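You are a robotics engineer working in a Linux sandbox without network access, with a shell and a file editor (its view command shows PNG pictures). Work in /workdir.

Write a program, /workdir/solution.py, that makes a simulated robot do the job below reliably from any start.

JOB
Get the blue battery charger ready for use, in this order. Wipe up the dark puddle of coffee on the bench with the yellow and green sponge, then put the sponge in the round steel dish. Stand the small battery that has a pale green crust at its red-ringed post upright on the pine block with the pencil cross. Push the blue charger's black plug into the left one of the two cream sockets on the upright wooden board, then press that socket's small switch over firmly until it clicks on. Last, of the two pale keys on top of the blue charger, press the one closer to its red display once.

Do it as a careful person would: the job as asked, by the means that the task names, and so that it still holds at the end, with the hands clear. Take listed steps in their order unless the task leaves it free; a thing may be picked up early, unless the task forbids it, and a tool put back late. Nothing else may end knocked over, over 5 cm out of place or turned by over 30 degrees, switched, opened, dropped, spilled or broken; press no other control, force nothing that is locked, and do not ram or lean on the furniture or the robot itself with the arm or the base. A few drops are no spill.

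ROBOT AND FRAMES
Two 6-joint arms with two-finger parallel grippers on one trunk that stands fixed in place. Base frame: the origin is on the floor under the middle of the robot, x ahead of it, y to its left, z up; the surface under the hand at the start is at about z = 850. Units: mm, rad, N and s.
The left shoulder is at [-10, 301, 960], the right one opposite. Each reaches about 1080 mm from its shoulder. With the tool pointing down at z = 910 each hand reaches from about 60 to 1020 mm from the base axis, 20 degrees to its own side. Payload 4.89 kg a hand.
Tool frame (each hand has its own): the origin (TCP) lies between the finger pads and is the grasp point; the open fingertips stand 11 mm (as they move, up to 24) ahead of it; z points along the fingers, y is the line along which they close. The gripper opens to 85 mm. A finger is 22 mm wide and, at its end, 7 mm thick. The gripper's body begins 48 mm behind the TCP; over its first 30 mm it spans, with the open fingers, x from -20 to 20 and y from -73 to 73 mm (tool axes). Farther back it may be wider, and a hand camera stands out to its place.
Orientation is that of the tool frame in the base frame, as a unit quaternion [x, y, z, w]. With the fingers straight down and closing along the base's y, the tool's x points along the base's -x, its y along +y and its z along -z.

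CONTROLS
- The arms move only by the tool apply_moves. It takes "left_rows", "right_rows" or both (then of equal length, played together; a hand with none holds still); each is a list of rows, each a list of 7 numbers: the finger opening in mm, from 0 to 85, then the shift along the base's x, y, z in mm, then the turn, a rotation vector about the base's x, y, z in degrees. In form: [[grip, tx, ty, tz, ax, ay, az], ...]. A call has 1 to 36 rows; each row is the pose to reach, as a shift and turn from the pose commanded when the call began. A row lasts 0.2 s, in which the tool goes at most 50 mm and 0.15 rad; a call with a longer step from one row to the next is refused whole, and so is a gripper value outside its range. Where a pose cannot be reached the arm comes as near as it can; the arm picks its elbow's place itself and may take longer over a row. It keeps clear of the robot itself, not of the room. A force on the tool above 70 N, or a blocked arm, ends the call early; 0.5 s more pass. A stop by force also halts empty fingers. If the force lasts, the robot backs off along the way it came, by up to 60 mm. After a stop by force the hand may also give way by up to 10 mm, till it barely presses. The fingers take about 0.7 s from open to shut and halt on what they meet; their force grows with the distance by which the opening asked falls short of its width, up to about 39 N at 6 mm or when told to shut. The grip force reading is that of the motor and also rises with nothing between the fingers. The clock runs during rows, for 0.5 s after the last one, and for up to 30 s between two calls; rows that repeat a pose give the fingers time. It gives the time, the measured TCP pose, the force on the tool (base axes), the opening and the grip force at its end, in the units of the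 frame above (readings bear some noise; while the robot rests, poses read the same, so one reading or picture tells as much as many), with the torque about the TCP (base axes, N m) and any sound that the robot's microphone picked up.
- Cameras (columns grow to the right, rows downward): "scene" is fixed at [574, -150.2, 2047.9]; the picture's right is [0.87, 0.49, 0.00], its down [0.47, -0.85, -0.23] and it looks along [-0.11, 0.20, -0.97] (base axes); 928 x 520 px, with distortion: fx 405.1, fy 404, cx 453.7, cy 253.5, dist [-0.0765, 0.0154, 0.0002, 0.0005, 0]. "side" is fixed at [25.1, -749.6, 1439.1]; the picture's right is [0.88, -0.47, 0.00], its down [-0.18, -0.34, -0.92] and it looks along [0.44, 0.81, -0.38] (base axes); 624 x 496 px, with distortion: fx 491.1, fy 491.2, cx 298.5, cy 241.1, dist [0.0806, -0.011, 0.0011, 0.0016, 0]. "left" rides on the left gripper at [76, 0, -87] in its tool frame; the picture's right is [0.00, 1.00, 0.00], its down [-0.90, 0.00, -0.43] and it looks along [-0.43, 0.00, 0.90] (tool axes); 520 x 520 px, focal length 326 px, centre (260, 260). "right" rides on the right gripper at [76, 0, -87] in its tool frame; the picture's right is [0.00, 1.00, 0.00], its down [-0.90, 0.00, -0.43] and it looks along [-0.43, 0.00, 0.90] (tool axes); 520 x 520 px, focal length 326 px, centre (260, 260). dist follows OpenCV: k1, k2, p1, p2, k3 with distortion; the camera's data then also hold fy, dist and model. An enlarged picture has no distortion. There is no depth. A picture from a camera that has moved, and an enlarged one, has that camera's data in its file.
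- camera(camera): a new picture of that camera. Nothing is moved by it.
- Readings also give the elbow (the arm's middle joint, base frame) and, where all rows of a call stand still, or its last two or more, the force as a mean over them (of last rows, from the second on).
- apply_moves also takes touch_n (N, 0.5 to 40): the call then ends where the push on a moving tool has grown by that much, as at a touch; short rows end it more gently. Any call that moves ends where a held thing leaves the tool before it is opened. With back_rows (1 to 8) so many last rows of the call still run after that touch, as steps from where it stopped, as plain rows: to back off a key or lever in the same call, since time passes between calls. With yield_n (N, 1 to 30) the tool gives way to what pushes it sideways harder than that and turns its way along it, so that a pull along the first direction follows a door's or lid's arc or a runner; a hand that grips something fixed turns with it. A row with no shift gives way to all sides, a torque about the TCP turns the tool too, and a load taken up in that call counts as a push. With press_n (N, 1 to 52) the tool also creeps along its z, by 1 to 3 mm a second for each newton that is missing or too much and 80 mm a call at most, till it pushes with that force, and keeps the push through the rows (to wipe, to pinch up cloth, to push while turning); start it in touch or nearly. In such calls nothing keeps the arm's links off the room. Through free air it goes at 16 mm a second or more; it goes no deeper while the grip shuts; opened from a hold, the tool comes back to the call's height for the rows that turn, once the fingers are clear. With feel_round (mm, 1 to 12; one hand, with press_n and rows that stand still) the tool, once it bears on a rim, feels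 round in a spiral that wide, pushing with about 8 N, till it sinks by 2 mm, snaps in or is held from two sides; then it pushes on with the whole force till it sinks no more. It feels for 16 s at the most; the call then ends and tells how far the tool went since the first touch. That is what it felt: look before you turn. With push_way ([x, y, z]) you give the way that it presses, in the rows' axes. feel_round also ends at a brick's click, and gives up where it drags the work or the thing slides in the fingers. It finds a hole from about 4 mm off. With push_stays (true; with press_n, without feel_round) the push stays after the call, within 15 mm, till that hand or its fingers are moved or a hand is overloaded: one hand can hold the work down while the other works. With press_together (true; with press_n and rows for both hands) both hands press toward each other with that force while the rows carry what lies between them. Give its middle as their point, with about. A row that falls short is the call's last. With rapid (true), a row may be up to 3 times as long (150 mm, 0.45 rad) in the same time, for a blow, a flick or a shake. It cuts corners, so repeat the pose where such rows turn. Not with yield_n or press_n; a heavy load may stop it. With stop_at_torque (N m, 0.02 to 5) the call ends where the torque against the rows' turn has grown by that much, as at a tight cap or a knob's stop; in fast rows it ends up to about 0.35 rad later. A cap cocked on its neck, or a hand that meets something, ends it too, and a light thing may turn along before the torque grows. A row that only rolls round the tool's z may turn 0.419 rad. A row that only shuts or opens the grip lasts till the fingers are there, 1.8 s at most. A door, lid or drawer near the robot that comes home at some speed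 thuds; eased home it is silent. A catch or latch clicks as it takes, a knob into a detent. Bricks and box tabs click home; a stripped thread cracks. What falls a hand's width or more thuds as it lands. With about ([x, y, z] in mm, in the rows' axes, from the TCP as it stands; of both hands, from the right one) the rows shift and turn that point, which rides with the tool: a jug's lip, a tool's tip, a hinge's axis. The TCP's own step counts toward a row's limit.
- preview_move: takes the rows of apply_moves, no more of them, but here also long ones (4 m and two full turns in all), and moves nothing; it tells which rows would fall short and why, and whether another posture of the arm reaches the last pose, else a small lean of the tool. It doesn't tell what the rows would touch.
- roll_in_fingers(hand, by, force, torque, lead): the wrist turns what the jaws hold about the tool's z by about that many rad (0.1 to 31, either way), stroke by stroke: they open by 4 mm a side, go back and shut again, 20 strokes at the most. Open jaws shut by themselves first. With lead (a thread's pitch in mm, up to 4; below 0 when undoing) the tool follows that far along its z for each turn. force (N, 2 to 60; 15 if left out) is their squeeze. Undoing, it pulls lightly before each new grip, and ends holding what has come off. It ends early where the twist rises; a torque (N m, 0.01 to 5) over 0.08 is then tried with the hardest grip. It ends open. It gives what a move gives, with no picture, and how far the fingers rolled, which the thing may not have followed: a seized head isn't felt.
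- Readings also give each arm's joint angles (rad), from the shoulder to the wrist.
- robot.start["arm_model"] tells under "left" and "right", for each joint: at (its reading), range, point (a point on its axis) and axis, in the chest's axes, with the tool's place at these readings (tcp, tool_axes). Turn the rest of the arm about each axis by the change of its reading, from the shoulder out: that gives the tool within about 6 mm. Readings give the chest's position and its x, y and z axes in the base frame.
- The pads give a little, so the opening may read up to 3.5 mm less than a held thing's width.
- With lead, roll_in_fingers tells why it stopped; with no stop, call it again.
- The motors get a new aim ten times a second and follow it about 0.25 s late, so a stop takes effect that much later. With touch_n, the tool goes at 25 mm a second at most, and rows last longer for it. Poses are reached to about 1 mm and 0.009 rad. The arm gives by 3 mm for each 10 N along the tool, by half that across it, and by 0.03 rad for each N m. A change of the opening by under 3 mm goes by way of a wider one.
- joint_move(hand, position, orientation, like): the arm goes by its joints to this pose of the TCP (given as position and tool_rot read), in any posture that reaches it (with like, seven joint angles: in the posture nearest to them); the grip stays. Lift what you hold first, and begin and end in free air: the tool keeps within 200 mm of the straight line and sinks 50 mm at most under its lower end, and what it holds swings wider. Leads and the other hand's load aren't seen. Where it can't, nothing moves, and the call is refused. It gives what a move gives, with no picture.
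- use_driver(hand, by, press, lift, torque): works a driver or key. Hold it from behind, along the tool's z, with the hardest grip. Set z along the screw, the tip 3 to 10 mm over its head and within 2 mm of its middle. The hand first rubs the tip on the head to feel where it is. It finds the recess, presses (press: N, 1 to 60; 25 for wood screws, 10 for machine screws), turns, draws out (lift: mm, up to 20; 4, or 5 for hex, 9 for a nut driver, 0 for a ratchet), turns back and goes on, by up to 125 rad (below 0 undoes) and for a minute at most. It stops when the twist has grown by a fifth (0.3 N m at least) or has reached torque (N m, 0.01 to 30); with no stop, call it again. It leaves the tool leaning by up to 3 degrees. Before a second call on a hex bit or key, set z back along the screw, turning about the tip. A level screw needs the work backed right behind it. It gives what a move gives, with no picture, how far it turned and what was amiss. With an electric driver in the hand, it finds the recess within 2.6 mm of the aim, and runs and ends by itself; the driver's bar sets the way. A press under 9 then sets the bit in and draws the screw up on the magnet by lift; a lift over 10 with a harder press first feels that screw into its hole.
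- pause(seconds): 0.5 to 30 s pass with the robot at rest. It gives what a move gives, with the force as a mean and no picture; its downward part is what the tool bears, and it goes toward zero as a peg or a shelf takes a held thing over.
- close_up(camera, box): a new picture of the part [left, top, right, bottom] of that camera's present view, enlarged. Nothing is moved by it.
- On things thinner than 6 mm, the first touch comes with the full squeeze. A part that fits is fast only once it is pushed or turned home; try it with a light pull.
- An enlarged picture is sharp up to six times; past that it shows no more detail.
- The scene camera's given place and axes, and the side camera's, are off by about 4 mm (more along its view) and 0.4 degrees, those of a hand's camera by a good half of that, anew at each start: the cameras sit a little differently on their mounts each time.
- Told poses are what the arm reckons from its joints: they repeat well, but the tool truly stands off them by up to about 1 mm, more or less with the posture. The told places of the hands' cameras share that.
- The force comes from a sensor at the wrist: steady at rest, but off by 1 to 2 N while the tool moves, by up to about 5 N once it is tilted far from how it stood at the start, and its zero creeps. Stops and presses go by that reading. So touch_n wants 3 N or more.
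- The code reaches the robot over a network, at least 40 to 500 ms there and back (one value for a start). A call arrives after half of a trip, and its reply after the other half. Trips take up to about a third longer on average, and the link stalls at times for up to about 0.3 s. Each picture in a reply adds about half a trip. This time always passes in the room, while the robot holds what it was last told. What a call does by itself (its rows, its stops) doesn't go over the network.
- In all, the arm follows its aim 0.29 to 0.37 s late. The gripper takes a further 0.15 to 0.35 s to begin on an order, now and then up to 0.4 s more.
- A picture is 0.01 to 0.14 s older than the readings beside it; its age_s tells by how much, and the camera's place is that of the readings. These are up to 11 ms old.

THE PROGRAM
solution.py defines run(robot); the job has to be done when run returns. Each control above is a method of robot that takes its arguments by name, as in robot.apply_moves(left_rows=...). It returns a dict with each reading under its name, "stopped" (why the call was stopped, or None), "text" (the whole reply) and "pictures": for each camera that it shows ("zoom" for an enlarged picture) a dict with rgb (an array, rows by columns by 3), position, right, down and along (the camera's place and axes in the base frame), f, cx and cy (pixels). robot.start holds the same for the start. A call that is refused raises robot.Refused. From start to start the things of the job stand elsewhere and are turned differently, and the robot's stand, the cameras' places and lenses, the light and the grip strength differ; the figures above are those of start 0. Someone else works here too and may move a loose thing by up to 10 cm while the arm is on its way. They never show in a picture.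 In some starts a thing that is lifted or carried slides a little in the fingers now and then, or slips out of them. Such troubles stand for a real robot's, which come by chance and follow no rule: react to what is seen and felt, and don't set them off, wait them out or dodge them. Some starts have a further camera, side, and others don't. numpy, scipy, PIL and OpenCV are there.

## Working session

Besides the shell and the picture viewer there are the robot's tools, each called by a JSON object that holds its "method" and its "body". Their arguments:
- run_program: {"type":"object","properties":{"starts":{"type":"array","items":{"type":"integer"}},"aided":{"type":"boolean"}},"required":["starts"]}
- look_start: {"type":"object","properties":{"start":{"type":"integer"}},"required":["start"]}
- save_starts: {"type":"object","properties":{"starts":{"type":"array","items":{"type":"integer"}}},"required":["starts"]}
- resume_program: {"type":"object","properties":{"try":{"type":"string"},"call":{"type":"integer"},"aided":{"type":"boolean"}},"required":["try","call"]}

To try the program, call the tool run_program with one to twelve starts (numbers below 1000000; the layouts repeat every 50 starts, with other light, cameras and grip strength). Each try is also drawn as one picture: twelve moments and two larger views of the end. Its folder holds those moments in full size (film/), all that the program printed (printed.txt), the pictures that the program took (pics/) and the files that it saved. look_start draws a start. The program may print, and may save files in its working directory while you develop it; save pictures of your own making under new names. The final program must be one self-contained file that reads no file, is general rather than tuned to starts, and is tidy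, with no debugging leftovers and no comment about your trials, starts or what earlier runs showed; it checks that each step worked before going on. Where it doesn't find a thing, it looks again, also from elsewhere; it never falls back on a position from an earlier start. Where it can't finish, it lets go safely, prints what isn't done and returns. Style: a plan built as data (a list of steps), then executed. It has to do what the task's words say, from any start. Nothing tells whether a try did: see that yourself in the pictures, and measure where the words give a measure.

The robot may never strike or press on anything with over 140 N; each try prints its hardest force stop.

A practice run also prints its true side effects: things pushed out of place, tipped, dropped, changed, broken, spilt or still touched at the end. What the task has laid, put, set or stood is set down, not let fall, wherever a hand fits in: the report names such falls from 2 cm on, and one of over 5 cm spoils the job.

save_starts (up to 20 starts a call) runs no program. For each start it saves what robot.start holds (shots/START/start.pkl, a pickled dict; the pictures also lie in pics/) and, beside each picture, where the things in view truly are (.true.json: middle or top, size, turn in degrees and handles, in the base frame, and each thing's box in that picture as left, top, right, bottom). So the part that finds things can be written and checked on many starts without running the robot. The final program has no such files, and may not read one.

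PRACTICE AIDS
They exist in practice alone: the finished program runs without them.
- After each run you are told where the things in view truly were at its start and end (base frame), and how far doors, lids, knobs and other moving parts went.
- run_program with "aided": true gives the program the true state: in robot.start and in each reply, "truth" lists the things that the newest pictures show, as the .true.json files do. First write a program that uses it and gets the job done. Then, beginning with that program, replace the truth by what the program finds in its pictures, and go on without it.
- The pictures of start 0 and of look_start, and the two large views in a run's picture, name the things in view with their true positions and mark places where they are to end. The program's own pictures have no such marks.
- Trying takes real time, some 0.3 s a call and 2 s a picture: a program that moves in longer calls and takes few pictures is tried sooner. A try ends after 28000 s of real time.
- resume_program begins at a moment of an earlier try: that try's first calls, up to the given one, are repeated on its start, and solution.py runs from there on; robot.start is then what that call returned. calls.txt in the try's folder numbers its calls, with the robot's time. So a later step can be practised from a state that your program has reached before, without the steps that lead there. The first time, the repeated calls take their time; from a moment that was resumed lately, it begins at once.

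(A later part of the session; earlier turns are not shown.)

```bash
cd /workdir && cat src/g_job.py
```

```text
# ---------------------------------------------------------------- looking and handling

FINDERS = {"sockets": find_sockets, "charger": find_charger, "puddle": find_puddle, "sponge": find_sponge,
           "dish": find_dish, "block": find_block, "battery": find_battery}
BACK_AREA = (vec(720, 0, BENCH), (240, 620))
LOOKOUTS = (("left", (380, 330, 1300)), ("right", (380, -170, 1300)), ("right", (380, -330, 1280)),
            ("left", (420, 120, 1220)), ("left", (400, 520, 1220)), ("right", (480, -120, 1200)),
            ("right", (300, -60, 1200)), ("left", (600, 300, 1250)))


def pointing_down(point, yaw=0.0):
    return Pose(point, turn("z", yaw) @ DOWN)


def hovering(point, height, yaw=0.0):
    """Poses for a look down at a point, the best first."""
    return [pointing_down([point[0] - back, point[1], point[2] + height + higher], yaw + swing)
            for higher in (0, 50, 110) for back in (0, 50) for swing in (0, 40, -40)]


def apart(a, b):
    """Level distance (mm) and turn (degrees) between two poses of a box."""
    return np.linalg.norm((a.p - b.p)[:2]), abs(wrap(heading(a.R[:, 0]) - heading(b.R[:, 0]), 180))


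class Bench:
    """Finding, taking and putting down things."""

    def __init__(self, robot):
        self.rig = Rig(robot)
        self.room = Room(self.rig)
        self.known, self.load = self.room.known, self.room.load
        self.held = {}              # hand: (name, the thing's pose in the tool frame, opening when taken)
        self.taken_from = {}
        self.wet = None             # points of the puddle as first seen

    def blind_spots(self, view, camera, with_load=True):
        for hand in HANDS:
            if hand != camera:
                view.hide_balls(self.room.arm_balls(hand))
            if with_load and hand in self.held:
                name, inside, _ = self.held[hand]
                for low, high in SOLIDS[name]:
                    view.hide((self.rig.pose(hand) @ inside)(corners(np.array(low) - 5, np.array(high) + 5)))
        return view

    def look(self, camera):
        return self.blind_spots(picture(self.rig, camera), camera)

    def calibrate(self, hand, picture_data):
        """Measures how a hand's camera sits; tells whether that worked."""
        error, share = mount_error(picture_data, self.rig.opening(hand))
        if share > 0.6:
            self.rig.camera_error[hand] = error
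        return share > 0.6

    def detect(self, view, name, area):
        """A finder's result; the sponge may also lie in the dish or on the block, the battery stand on the block."""
        found = FINDERS[name](view, area)
        for support, floor in (("dish", BENCH + DISH_FLOOR), ("block", BENCH + BLOCK_SIZE[2])):
            if support in self.known and (name, support) in (("sponge", "dish"), ("sponge", "block"), ("battery", "block")):
                under = self.known[support]
                if np.all(np.abs(under.p - area[0])[:2] < np.array(area[1]) + 50):
                    raised = FINDERS[name](view, (under.p, 150), floor)
                    if raised and box_gaps(np.array([[*raised[1].p[:2], under.p[2], 0]]), under, *SOLIDS[support][-1])[0] <= 0:
                        found = raised
        return found

    def search(self, names):
        """Looks over the bench from one place after another till the things are found."""
        scores = {}

        def note(view, trust):
            for name in names:
                if scores.get(name, 0) < 0.8:
                    found = self.detect(view, name, BACK_AREA if name in ("sockets", "charger") else BENCH_AREA)
                    if found and trust * found[0] > scores.get(name, 0):
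                        scores[name], self.known[name] = trust * found[0], found[1]
        if self.held:
            self.put_back()
            raise Trouble(f"the {names[0]} is no longer where it was")
        for name in names:
            self.known.pop(name, None)
        for count, (hand, point) in enumerate(LOOKOUTS):
            try:
                self.make_way(hand, pointing_down(point))
                self.room.travel(hand, pointing_down(point))
            except Trouble:
                continue
            note(self.look(hand), 1.0)
            if count == 1 and len(scores) < len(names):
                note(self.look("scene"), 0.6)
            if len(scores) == len(names) and (count >= 1 or min(scores.values()) > 0.7):
                return
        if len(scores) < len(names):
            raise Trouble("could not find the " + " or the ".join(name for name in names if name not in scores))

    def make_way(self, hand, pose):
        """Sends the other hand to its rest if it is near the pose."""
        body = self.room.body(hand, pose)
        if body is not None and ball_gap(np.vstack(body), self.room.arm_balls(OTHER[hand])) < 60:
            self.park(OTHER[hand])

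    def park(self, hand):
        if np.linalg.norm(self.rig.pose(hand).p - REST[hand].p) > 10:
            self.room.travel(hand, REST[hand])

    def locate(self, hand, name, height=210.0, reach=190.0):
        """The thing's pose from a close look; searches the bench if it has gone. Also gives that view."""
        for _ in range(4):
            if name not in self.known:
                self.search([name])
            last = self.known[name]
            ahead = (70, 0, 0) if hand in self.held else (0, 0, 0)
            self.make_way(hand, hovering(last.p + ahead, height)[0])
            self.room.travel_to_any(hand, hovering(last.p + ahead, height))
            view = self.look(hand)
            found = self.detect(view, name, (last.p, reach))
            if found is None:
                self.search([name])
                continue
            self.known[name] = found[1]
            if np.linalg.norm((found[1].p - last.p)[:2]) < 45:
                return found, view
        raise Trouble(f"could not get a good look at the {name}")

    def best_grasp(self, hand, name, depth, width, shifts):
        """The freest grasp across a box: (gap, pose, opening)."""
        top, options = self.known[name], []
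        for flip in (0, 180):
            for shift in shifts:
                for pitch in (0, 14, -14, 28, -28):
                    for opening in (OPEN, width + 11):
                        pose = top @ Pose([shift, 0, -depth], turn("y", pitch) @ turn("z", flip) @ DOWN)
                        gap = min(self.room.gap(hand, pose.backed(back), (name, "arm"), opening) for back in (0, 25, 60))
                        if gap > -50:
                            twist = abs(self.rig.arms[hand].solve(pose)["joints"][5])
                            cost = 0.1 * abs(shift) + 0.12 * abs(pitch) + 0.01 * twist + 0.1 * (OPEN - opening)
                            options.append((min(gap, 7.0) - cost, gap, pose, opening))
        return max(options, key=lambda option: option[0])[1:] if options else (-999.0, None, OPEN)

    def reach_round(self, hand, name, depth, width, shifts):
        """Brings the open fingers round a box, looking again at the last moment; False if there is no room."""
        self.locate(hand, name)
        for _ in range(4):
            planned = self.known[name]
            gap, grasp, opening = self.best_grasp(hand, name, depth, width, shifts)
            if gap < -1:
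                return False
            self.make_way(hand, grasp)
            self.room.travel(hand, grasp.backed(depth + 85))
            found = self.detect(self.look(hand), name, (planned.p, 150))
            if found is None:
                self.locate(hand, name)
                continue
            self.known[name] = found[1]
            distance, angle = apart(found[1], planned)
            if distance < 9 and angle < 9:
                _, grasp, opening = self.best_grasp(hand, name, depth, width, shifts)
                self.rig.set_grip(hand, opening)
                self.rig.move(hand, grasp.backed(depth + 36), mm=25)
                if self.rig.feel(hand, grasp, 7.0, mm=5.0) and np.linalg.norm(self.rig.pose(hand).p - grasp.p) > 7:
                    self.rig.move(hand, grasp.backed(depth + 85), mm=25)
                    raise Trouble(f"the fingers met something on their way round the {name}")
                return True
        raise Trouble(f"the {name} does not stay in its place")

    def close_on(self, hand, name, opening, widths, balls):
        """Shuts the fingers and notes the thing as held; its width must be within the widths."""
        width = self.rig.set_grip(hand, opening)
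        if not widths[0] < width < widths[1] or self.rig.now[hand + "_finger_force"] < 2.5:
            self.rig.set_grip(hand, max(widths[1] + 12, 30))
            raise Trouble(f"the {hand} hand missed the {name}")
        inside = self.rig.pose(hand).inv() @ self.known[name]
        self.held[hand], self.load[hand] = (name, inside, width), (name, placed(inside, balls))
        if OTHER[hand] not in self.held:
            self.taken_from[name] = self.known[name]

    def sits(self, hand, inside, balls):
        """Notes a new pose of the held thing in the tool frame."""
        name, _, width = self.held[hand]
        self.held[hand], self.load[hand] = (name, inside, width), (name, placed(inside, balls))

    def holds(self, hand):
        return (hand in self.held and self.rig.now[hand + "_finger_force"] > 2.0
                and self.rig.opening(hand) > 0.7 * self.held[hand][2])

    def check_hold(self, hand):
        if not self.holds(hand):
            raise Trouble(f"the {hand} hand lost what it held")

    def release(self, hand, opening):
        name, inside, _ = self.held.pop(hand)
        self.load[hand] = None
        if not any(other[0] == name for other in self.held.values()):
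            self.known[name] = self.rig.pose(hand) @ inside
        self.rig.set_grip(hand, opening)

    def carrying(self, hand, top):
        """The tool pose that brings the held box's top to a pose, whichever way round suits the wrist."""
        inside, here = self.held[hand][1], self.rig.pose(hand)
        poses = [top @ Pose(R=turn("z", flip)) @ inside.inv() for flip in (0, 180)]
        return max(poses, key=lambda pose: min(self.room.way_gap(hand, [here, pose], ("block", "dish", "plug")), 10)
                   - 0.03 * here.angle_to(pose))

    def rise(self, hand, mm, pace=25.0):
        self.rig.move(hand, self.rig.pose(hand).shifted(mm * UP), mm=pace)

    def recover(self):
        """After a trouble: forgets what has slipped away, and takes empty hands up out of it."""
        self.rig.call("pause", seconds=1.0)
        for hand in HANDS:
            if hand in self.held and not self.holds(hand):
                name, inside, width = self.held[hand]
                self.release(hand, min(width + 20, OPEN))
                fallen = self.known[name]
                self.known[name] = (Pose([*fallen.p[:2], BENCH + 17], DOWN) if name == "plug" else
                                    flat_pose([*fallen.p[:2], BENCH - SOLIDS[name][0][0][2]], heading(fallen.R[:, 0])))
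            if hand not in self.held:
                here = self.rig.pose(hand)
                if self.room.gap(hand, here) < 25:
                    self.rig.play(hand, self.rig.steps(hand, [here.backed(70)], 15, 5))
                self.rig.set_grip(hand, OPEN)

    def set_down(self, hand):
        """Lowers what the hand holds till it stands, lets go and draws back."""
        name, _, width = self.held[hand]
        here = self.rig.pose(hand)
        self.rig.feel(hand, Pose([*here.p[:2], BENCH + 20], here.R), 12.0 if name == "battery" else 4.0)
        self.release(hand, width + 28)
        self.rig.move(hand, self.rig.pose(hand).backed(90), mm=20)
        self.rig.set_grip(hand, OPEN)

    def resting_poses(self, name):
        return [self.taken_from[name]]

    def put_back(self):
        """Sets down whatever is held, where it was taken from."""
        if len(self.held) == 2:
            self.release("left", 32.0)
            self.recover()
        for hand in list(self.held):
            name, inside, _ = self.held[hand]
            try:
                self.park(OTHER[hand])
                self.room.travel_to_any(hand, [(pose @ inside.inv()).shifted(45 * UP) for pose in self.resting_poses(name)],
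                                        least=0.0, margin=4.0, mm=20)
            except Trouble:
                print(f"The {name} is set down where the hand is.")
            self.set_down(hand)

    def let_go(self):
        self.recover()
        self.put_back()
        self.clear_hands()

    def clear_hands(self):
        for hand in HANDS:
            self.park(hand)
```

```bash
cd /workdir && cat src/i_power.py src/z_run.py
```

```text
# ---------------------------------------------------------------- the plug, the switch and the key

PINS_DOWN = np.diag([1.0, -1.0, -1.0])
PLUG_BALLS = np.array([(0, 0, -12.7, 20), (0, 0, 8, 14), (28, 0, -12.7, 8)], float)
BODY_WIDTH, SLEEVE_WIDTH = 35.5, 11.0
BODY_OPENING, SLEEVE_OPENING = 54.0, 32.0
PLUG_LOOKOUTS = ((-120, 210), (-120, 30), (-120, 370), (-280, 120), (-280, 330), (0, 240))      # from the socket


def body_grasp(lean, spin, flip, beyond):
    """Tool pose in the plug's frame: across its body from behind, leaning away from the sleeve, the tips beyond its face."""
    tips = Pose([4, 0, beyond - 11 * math.sin(math.radians(lean))], turn("y", lean) @ turn("z", flip))
    return Pose(R=turn("z", spin)) @ tips.backed(tip_reach(BODY_WIDTH))


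def sleeve_grasp(lean, roll, flip):
    """Tool pose in the plug's frame: across the sleeve, leaning toward the lead."""
    along = 20.5 + 8 * math.sin(math.radians(lean)) + 11 * math.cos(math.radians(lean))
    R = turn("x", roll) @ turn("y", -lean) @ turn("z", flip)
    return Pose(PLUG_MIDDLE + [along, 0, 0], R).backed(tip_reach(SLEEVE_WIDTH) - 8)


BODY_GRASPS = [(0.3 * abs(lean - 40) + 0.25 * abs(spin) + 2 * (3.5 - beyond), body_grasp(lean, spin, flip, beyond))
               for beyond in (3.5, 0.0) for lean in (40, 33, 48, 55) for spin in (0, 15, -15, 30, -30) for flip in (0, 180)]


def slant_of(pose):
    return angle_between(pose.R[:, 2], -UP)


def hands_gap(left, right):
    """The gap between both hands at a hand-over, their fingers counting as a little thinner."""
    def balls(pose, opening):
        return placed(pose, np.vstack([finger_balls(opening) - [0, 0, 0, 4], HAND_BALLS]))
    return ball_gap(balls(left, SLEEVE_OPENING), balls(right, BODY_OPENING))


class Job(Chores):
    """The plug, the switch and the key."""

    socket_measured = plug_left_in = key_pressed = False
    keys = first_shown = None
    tries_in_hand = key_tried = 0
    failed_grasps = ()

    def failed_before(self, grasp):
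        return any(grasp.angle_to(failed) < 22 for failed in self.failed_grasps)

    def resting_poses(self, name):
        poses = super().resting_poses(name)
        if name == "plug":
            place, way = poses[0].p, heading(poses[0].R[:, 0])
            poses += [Pose(place, turn("z", way + swing) @ turn("y", pitch) @ PINS_DOWN)
                      for pitch in (0, -25, 25) for swing in (0, 45, -45, 90, -90)]
        return poses

    def view_along(self, hand, point, way, radius, distance=250.0):
        """An enlarged view of a point, from the free place that looks most nearly along a way."""
        def direction(angles):
            return turn("z", angles[0]) @ turn("y", -angles[1]) @ -UP
        angles = sorted(((azimuth, slant) for azimuth in range(-150, 151, 15) for slant in (10, 23, 36, 48, 60, 72, 82)),
                        key=lambda pair: angle_between(direction(pair), way))
        poses = (camera_pose(point, *pair, distance + further) for pair in angles for further in (0, 70))
        self.room.travel_to_any(hand, (pose for pose in poses if self.room.in_sight(pose, point, ("plug", "sockets"))), 22.0)
        return close_picture(self.rig, hand, point, radius)

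    def measure_socket(self):
        """Finds the left socket's slots from two places, and makes sure that its neighbour is on its right."""
        for distance in (210, 260, 320):
            rough, views = self.known["sockets"], [[], []]
            for side in (55, -55):
                pose = camera_pose(rough.p + [0, side, -10], 0, 72, distance)
                self.make_way("right", pose)
                self.room.travel("right", pose)
                views[0].append(close_picture(self.rig, "right", rough.p, 55))
                views[1].append(picture(self.rig, "right"))
            slots = [find_slots(view, rough) for view in views[0]]
            pair = find_sockets(views[1][1], (rough.p, 130))
            if pair and all(point is not None for point in slots):
                point, miss = crossing(views[0], slots)
                if miss < 1.5 and np.linalg.norm(point - pair[1].p) < 40:
                    self.known["sockets"], self.socket_measured = Pose(point, FACING), True
                    return
            self.search(["sockets"])
        raise Trouble("could not make out the socket's slots")

    def measure_lying_plug(self):
        """The full pose of the plug on the bench, looked for before the sockets first and then farther afield."""
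        socket, refuted = self.known["sockets"].p, []
        places = [self.known.pop("plug").p] if "plug" in self.known else []
        for place in places + [socket + [x, y, 0] for x, y in PLUG_LOOKOUTS]:
            try:
                self.room.travel_to_any("right", hovering([*place[:2], BENCH], 270))
            except Trouble:
                continue
            sightings = find_plugs(self.look("right"), (place, 190))
            for _, near in sorted(sightings, key=lambda found: found[0] * (-1.0 if found[1][0] < socket[0] else -0.6))[:2]:
                if any(np.linalg.norm(near - other) < 25 for other in refuted):
                    continue
                self.known["plug"] = Pose(near - 9 * UP, DOWN)
                try:
                    views = [self.view_along("right", near, vec(*way), 62) for way in ((0.3, 1, -1), (1, 0, -1.2), (0.3, -1, -1))]
                    self.known["plug"], score = PlugFit(views).best(plug_guesses(views, near))
                except Trouble:
                    score = 0.0
                if score > 0.5:
                    return self.known["plug"]
                refuted.append(near)
                del self.known["plug"]
        raise Trouble("could not find the plug")

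    def measure_held_plug(self, hand):
        """Measures how the plug sits in a hand, with that hand's camera and two views from the other's."""
        _, inside, width = self.held[hand]
        tool = self.rig.pose(hand)
        plug = tool @ inside
        middle = plug(vec(4, 0, -6))
        if hand == "right":
            ways = [vec(1, -0.9, -0.15), vec(0.55, -1, -0.15), vec(0, -1, -0.4)]
            views = [self.view_along("left", middle + [14, 0, 0], way, 60) for way in ways]
        else:
            views = [self.view_along("right", middle, way, 48) for way in (vec(1, 0.15, -0.5), vec(0.1, 1, -0.75))]
        views.append(close_picture(self.rig, hand, middle, 48))
        self.check_hold(hand)
        pivot = tool(vec(0, 0, tip_reach(width) - 8))
        about = Pose(pivot, tool.R)
        guesses = [about @ Pose(R=turn("y", angle)) @ about.inv() @ plug for angle in (0, 12, -12, 25, -25)]
        if hand == "left":
            guesses += [guess @ Pose(PLUG_MIDDLE, turn("x", roll)) @ Pose(-PLUG_MIDDLE)
                        for guess in guesses[:3] for roll in (20, -20, 45, -45)]
        fit = PlugFit(views, finger_parts(tool, width), [2.0] * (len(views) - 1) + [0.4])
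        plug, score = fit.best(guesses)
        if score < 0.5:
            plug, score = fit.best([guess.shifted(shift) for guess in guesses[:5] for shift in np.r_[7 * tool.R.T[::2], -7 * tool.R.T[::2]]])
        if score < 0.45:
            raise Trouble(f"could not make out how the plug sits in the {hand} hand")
        self.sits(hand, tool.inv() @ plug, PLUG_BALLS)
        for view, offset in zip(views, fit.offsets):
            view.at -= offset[:2] @ view.axes[:2]
        return plug, views

    def slots_by_plug(self, views):
        """The socket's frame, set right by views whose errors the plug in them has shown."""
        socket = self.known["sockets"]
        weight, pull = np.diag(vec(1.5, 0.6, 1.2) ** -2), np.zeros(3)
        for view in views:
            point = find_slots(view, socket)
            if point is not None and np.linalg.norm(point - socket.p) < 9:
                ray = unit(point - view.at)
                across = (np.eye(3) - np.outer(ray, ray)) / 0.35 ** 2
                weight, pull = weight + across, pull + across @ (point - socket.p)
        return socket.shifted(np.linalg.solve(weight, pull))

    def fits_socket(self, grasp, short=6.0):
        """Whether a hand that holds the plug like this can bring it to so many mm short of home."""
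        home = self.known["sockets"].backed(short) @ grasp
        body = self.room.body("right", home, BODY_OPENING)
        return (body is not None and slant_of(home) < 70 and self.room.things_gap(body[1], ("plug",)) > 6
                and self.room.things_gap(body[0], ("plug",)) > -2
                and self.room.gap("right", self.known["sockets"].backed(80) @ grasp, ("plug", "arm"), BODY_WIDTH) > 10)

    def approach_gap(self, hand, pose, opening, ignore=("plug", "arm")):
        return min(self.room.gap(hand, pose.backed(back), ignore, opening) for back in (0, 35, 75))

    def direct_grasp(self, plug):
        """A grasp of the lying plug with which the right hand can also push it in, or None."""
        options = []
        for cost, grasp in BODY_GRASPS:
            pose = plug @ grasp
            if (slant_of(pose) < 58 and not self.failed_before(grasp)
                    and self.approach_gap("right", pose, BODY_OPENING) > 10 and self.fits_socket(grasp)):
                arm, home = self.rig.arms["right"], self.known["sockets"] @ grasp
                swing = abs(arm.solve(pose)["yaw"] - arm.solve(home)["yaw"])
                if swing < 215:
                    options.append((cost + 0.06 * swing + 0.1 * slant_of(pose), len(options), grasp))
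        return min(options)[2] if options else None

    def lifting_grasp(self, plug):
        """A grasp of the lying plug's sleeve, for the left hand, that leaves room for the right one."""
        partners = [grasp for cost, grasp in BODY_GRASPS if cost < 5 and self.fits_socket(grasp)]
        options = []
        for lean in (40, 30, 20, 10):
            for roll in range(-180, 180, 15):
                for flip in (0, 180):
                    grasp = sleeve_grasp(lean, roll, flip)
                    pose = plug @ grasp
                    if slant_of(pose) < 50 and not self.failed_before(grasp):
                        gap = self.approach_gap("left", pose, SLEEVE_OPENING)
                        room = max(hands_gap(grasp, partner) for partner in partners) if gap > 5 else 0
                        meeting = self.meeting(grasp, pose, partners) if room > 9 else None
                        if meeting:
                            options.append((min(gap, 14) + min(room, 14) - 0.1 * slant_of(pose) - 0.05 * meeting[0]
                                            - 0.2 * abs(pose.R[2, 1]) * 57, len(options), grasp))
        if not options:
            self.failed_grasps = ()
            raise Trouble("neither hand can get at the plug")
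        return max(options)[2]

    def meeting(self, grasp, now, partners):
        """Where the left hand, which holds the plug by a grasp, can offer it to the right: (cost, its pose), or None."""
        partners = [partner for partner in partners if hands_gap(grasp, partner) > 9][:4]
        arm, options = self.rig.arms["left"], []
        yaw = arm.solve(now)["yaw"]
        for way in range(30, 181, 30):
            for pitch in (-20, 0, 20):
                for roll in range(-100, 101, 20):
                    R = turn("z", way) @ turn("y", pitch) @ turn("x", roll) @ PINS_DOWN
                    for partner in partners:
                        slants = [slant_of(Pose(R=R @ held.R)) for held in (grasp, partner)]
                        if max(slants) < 62:
                            options.append((sum(slants) + max(slants) + 0.3 * abs(way - 100), len(options), R, partner))
        found = []
        for cost, _, R, partner in sorted(options)[:60]:
            for place in ((-85, 235, 25), (-70, 290, 70)):
                plug = Pose(self.known["sockets"].p + place, R)
                left, right = plug @ grasp, plug @ partner
                if (self.room.gap("left", left, ("plug", "arm"), SLEEVE_WIDTH) > 20
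                        and self.approach_gap("right", right, BODY_OPENING) > 20
                        and ball_gap(self.room.body("left", left)[1], self.room.body("right", right)[1]) > 12):
                    found.append((cost + 0.5 * abs(arm.solve(left)["yaw"] - yaw), len(found), left))
                    break
            if len(found) == 4:
                break
        return min(found)[::2] if found else None

    def grasp_plug(self, hand, plug, grasp, opening, widths, blockers=()):
        """Brings the fingers round the plug, with a last look at it on the way, and shuts them."""
        self.room.travel(hand, (plug @ grasp).backed(75), ignore=("plug",))
        shift = plug_shift(close_picture(self.rig, hand, plug(PLUG_MIDDLE), 60), plug, blockers)
        if shift is None or np.linalg.norm(shift) > 7:
            raise Trouble("the plug is no longer where it was")
        self.known["plug"] = plug = plug.shifted(shift)
        self.failed_grasps += (grasp,)
        self.rig.set_grip(hand, opening)
        self.rig.move(hand, (plug @ grasp).backed(38), mm=15)
        if self.rig.feel(hand, plug @ grasp, 6.0) and np.linalg.norm(self.rig.pose(hand).p - (plug @ grasp).p) > 4:
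            self.rig.move(hand, (plug @ grasp).backed(75), mm=15)
            raise Trouble("the fingers met something on their way round the plug")
        self.close_on(hand, "plug", 0, widths, PLUG_BALLS)
        self.failed_grasps = self.failed_grasps[:-1]

    def take_plug(self):
        self.park("left")
        plug = self.measure_lying_plug()
        grasp = self.direct_grasp(plug)
        if grasp is not None:
            hand = "right"
            self.grasp_plug(hand, plug, grasp, BODY_OPENING, (31, 39))
        else:
            hand, grasp = "left", self.lifting_grasp(plug)
            self.park("right")
            self.grasp_plug(hand, plug, grasp, SLEEVE_OPENING, (6, 16))
        self.rise(hand, 135, pace=14.0)
        self.check_hold(hand)

    def hand_over(self):
        ranked = sorted(BODY_GRASPS, key=lambda pair: pair[0] + 20 * self.failed_before(pair[1]))
        partners = [grasp for _, grasp in ranked if self.fits_socket(grasp)]
        for _ in range(3):
            meeting = self.meeting(self.held["left"][1].inv(), self.rig.pose("left"), partners)
            if meeting is None:
                break
            self.make_way("left", meeting[1])
            self.room.travel("left", meeting[1], mm=20, degrees=5)
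            plug, _ = self.measure_held_plug("left")
            left = self.rig.pose("left")
            for grasp in partners:
                pose = plug @ grasp
                if (hands_gap(left, pose) > 6 and self.approach_gap("right", pose, BODY_OPENING) > 12
                        and ball_gap(self.room.body("left", left)[1], self.room.body("right", pose)[1]) > 10):
                    self.grasp_plug("right", plug, grasp, BODY_OPENING, (31, 39), finger_parts(left, self.rig.opening("left")))
                    return
        raise Trouble("the hands cannot meet at the plug")

    def line_up(self):
        """Holds the plug before the slots and measures both; gives the socket's frame as it shows beside the plug."""
        for _ in range(4):
            before = self.held["right"][1]
            if not self.fits_socket(before.inv(), 11.0):
                self.put_back()
                raise Trouble("the plug has turned too far in the fingers")
            stage = self.known["sockets"].backed(46) @ before.inv()
            self.make_way("right", stage)
            self.room.travel("right", stage, mm=20, degrees=5)
            _, views = self.measure_held_plug("right")
            if before.angle_to(self.held["right"][1]) < 4.5:
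                return self.slots_by_plug(views[:2])
        raise Trouble("the plug keeps turning in the fingers")

    def push(self, newtons, **search):
        """Presses toward the board with the right hand for a while."""
        self.rig.play("right", [self.rig.pose("right")] * 10, press_n=newtons, push_way=[1, 0, 0], **search)

    def ease_pins_in(self, aim):
        """Creeps forward with the plug, feeling round if the pins land beside the slots.

        Tells whether they went in, by their depth and by how they resist a light pull."""
        inside = self.held["right"][1]

        def depth():
            return PIN_LENGTH + (aim.inv() @ self.rig.pose("right") @ inside).p[2]
        self.rig.move("right", aim.backed(PIN_LENGTH + 5) @ inside.inv(), mm=5)
        free = self.rig.wrench("right")[0]
        for _ in range(10):
            self.rig.play("right", [aim.backed(PIN_LENGTH - depth() - 1.4) @ inside.inv()])
            if depth() > 3 or free - self.rig.wrench("right")[0] > 3:
                break
        if depth() < 3:
            self.push(16.0, feel_round=1.5 + 0.5 * self.tries_in_hand)
        for newtons in (16.0, 22.0):
            if 2.5 < depth() < 9.5:
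                self.push(newtons)
        least = max(depth() - 3, 5.0)
        for _ in range(8):
            if depth() < least:
                break
            self.rig.play("right", [self.rig.pose("right").shifted([-2, 0, 0])] * 3)
            if self.rig.wrench("right")[0] - free > 3:
                self.push(22.0)
                return True
        return False

    def insert_plug(self):
        """Starts the plug in the socket and lets go of it once it is felt to be in."""
        aim = self.line_up()
        inside = self.held["right"][1]
        if self.room.gap("right", aim @ inside.inv(), ("plug", "sockets")) < 8:
            self.park("left")
        self.rig.listen()
        started = self.ease_pins_in(aim)
        self.check_hold("right")
        if not started and not self.rig.heard("snap"):
            self.rig.move("right", self.rig.pose("right").shifted([-32, 0, 0]), mm=5)
            raise Trouble("the pins did not go into the slots")
        self.release("right", BODY_OPENING)
        self.plug_left_in = True
        self.rig.move("right", self.rig.pose("right").backed(70), mm=12)

    def push_plug_home(self):
        """Presses on the middle of the plug's back, with a corner of the shut fingers, till it snaps in."""
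        socket = self.known["sockets"]
        home = Pose(socket(vec(9.5, 0, -30.7)), turn("y", -60) @ DOWN).backed(tip_reach(0))
        self.park("left")
        self.room.travel("right", home.shifted([-50, 0, 0]), ignore=("plug",))
        self.rig.set_grip("right", 0)
        self.rig.move("right", home.shifted([-20, 0, 0]), mm=10)
        self.plug_left_in = self.rig.feel("right", home.shifted([12, 0, 0]), 5.0, mm=2.0)
        for newtons in (30.0, 42.0, 52.0):
            if self.plug_left_in and (newtons == 30.0 or not self.rig.heard("snap")):
                self.push(newtons)
                self.plug_left_in = self.rig.pose("right").p[0] < home.p[0] + 14
        self.rig.move("right", home.shifted([-50, 0, 0]), mm=15)
        if not self.plug_left_in:
            self.known["plug"] = Pose([socket.p[0] - 80, socket.p[1] + 40, BENCH + 17], DOWN)
            raise Trouble("the plug did not stay in the socket")
        self.known["plug"] = socket
        if not self.rig.heard("snap"):
            shift = plug_shift(self.view_along("left", socket(PLUG_MIDDLE), vec(0, -1, -0.4), 55), socket)
            if shift is None or shift[0] < -3:
                raise Trouble("the plug does not go home")

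    def plug_in(self):
        if not self.socket_measured:
            self.measure_socket()
        if self.tries_in_hand >= 3:
            self.put_back()
        if not self.held and not self.plug_left_in:
            self.tries_in_hand = 0
            self.take_plug()
        if self.held:
            self.tries_in_hand += 1
        if "left" in self.held:
            if "right" not in self.held:
                self.hand_over()
            self.release("left", SLEEVE_OPENING)
            self.rig.move("left", self.rig.pose("left").backed(90), mm=15)
            self.rig.set_grip("left", OPEN)
            self.park("left")
        if "right" in self.held:
            self.insert_plug()
        self.push_plug_home()

    def read_charger(self):
        """The two keys and the lit marks of the display, from a close look with the left hand."""
        for count in range(6):
            if count == 3:
                self.search(["charger"])
            display = self.known["charger"].p
            self.room.travel_to_any("left", hovering(display + [10, -30, 0], 130 + 30 * (count % 3), (0, 50, -50)[count % 3]))
            view = close_picture(self.rig, "left", display, 120)
            keys, marks = find_keys(view, display), display_marks(view, display)
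            if keys is not None and marks is not None:
                return keys, marks
        raise Trouble("could not make out the charger's keys and display")

    def switch_on(self):
        socket = self.known["sockets"]

        def tips_at(across, back=0.0):
            return Pose(socket(LEVER_PIVOT + [9, across, -19]), turn("y", -25) @ DOWN).backed(tip_reach(0) + back)
        self.park("left")
        self.room.travel("right", tips_at(30, 70))
        self.rig.set_grip("right", 0)
        self.rig.move("right", tips_at(30), mm=12)
        self.rig.feel("right", tips_at(-6), 25.0, mm=3.0)
        self.rig.move("right", tips_at(22), mm=10)
        self.rig.move("right", tips_at(22, 70), mm=20)
        self.rig.set_grip("right", OPEN)
        self.park("right")
        self.keys, self.first_shown = self.read_charger()
        if self.first_shown.sum() * MARK_MM ** 2 < 25:
            self.push_plug_home()
            raise Trouble("the charger's display stays dark")

    def press_key(self):
        """Presses the key, unless a press has already been heard or has changed the display."""
        if not self.key_pressed and self.key_tried:
            self.keys, shown = self.read_charger()
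            self.key_pressed = marks_differ(shown, self.first_shown)
        if self.key_pressed:
            return
        near, far = self.keys
        top = pointing_down(near, wrap(heading(near - far) - 90, 180)).backed(tip_reach(0))
        self.room.travel("left", top.backed(60))
        self.rig.set_grip("left", 0)
        self.rig.move("left", top.backed(9), mm=12)
        poses = [top.backed(back) for back in np.arange(7.5, -9, -1.5)] + [top.backed(0), top.backed(12), top.backed(25)]
        self.rig.listen()
        self.rig.play("left", poses, touch_n=7.0 + 4 * self.key_tried, back_rows=3)
        self.key_tried, self.key_pressed = self.key_tried + 1, self.rig.heard("click")
        self.rig.move("left", top.backed(90), mm=25)
        self.rig.set_grip("left", OPEN)
        if not marks_differ(self.read_charger()[1], self.first_shown) and not self.key_pressed:
            raise Trouble("the key did not click and the display is unchanged")


# ---------------------------------------------------------------- the plan

PLAN = [
    {"what": "find the things on the bench", "do": "look_round", "tries": 2},
    {"what": "wipe up the coffee", "do": "wipe_up_coffee", "tries": 5},
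    {"what": "put the sponge in the dish", "do": "stow_sponge", "tries": 5},
    {"what": "stand the battery on the block", "do": "stand_battery", "tries": 8},
    {"what": "push the plug into the left socket", "do": "plug_in", "tries": 12},
    {"what": "switch the socket on", "do": "switch_on", "tries": 3},
    {"what": "press the key nearer the display", "do": "press_key", "tries": 3},
    {"what": "take the hands clear", "do": "clear_hands", "tries": 2},
]


def attempt(job, step):
    """Carries out one step of the plan, afresh after each trouble; tells whether it worked."""
    for count in range(step["tries"]):
        try:
            if count:
                job.recover()
            getattr(job, step["do"])()
            return True
        except (Trouble, job.rig.robot.Refused) as trouble:
            print(f"Trying to {step['what']}: {trouble}.")
    return False


def run(robot):
    job = Job(robot)
    for index, step in enumerate(PLAN):
        if not attempt(job, step):
            attempt(job, {"what": "let go safely", "do": "let_go", "tries": 2})
            print("Not done: " + "; ".join(later["what"] for later in PLAN[index:]) + ".")
            return
    print("The job is done.")
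```

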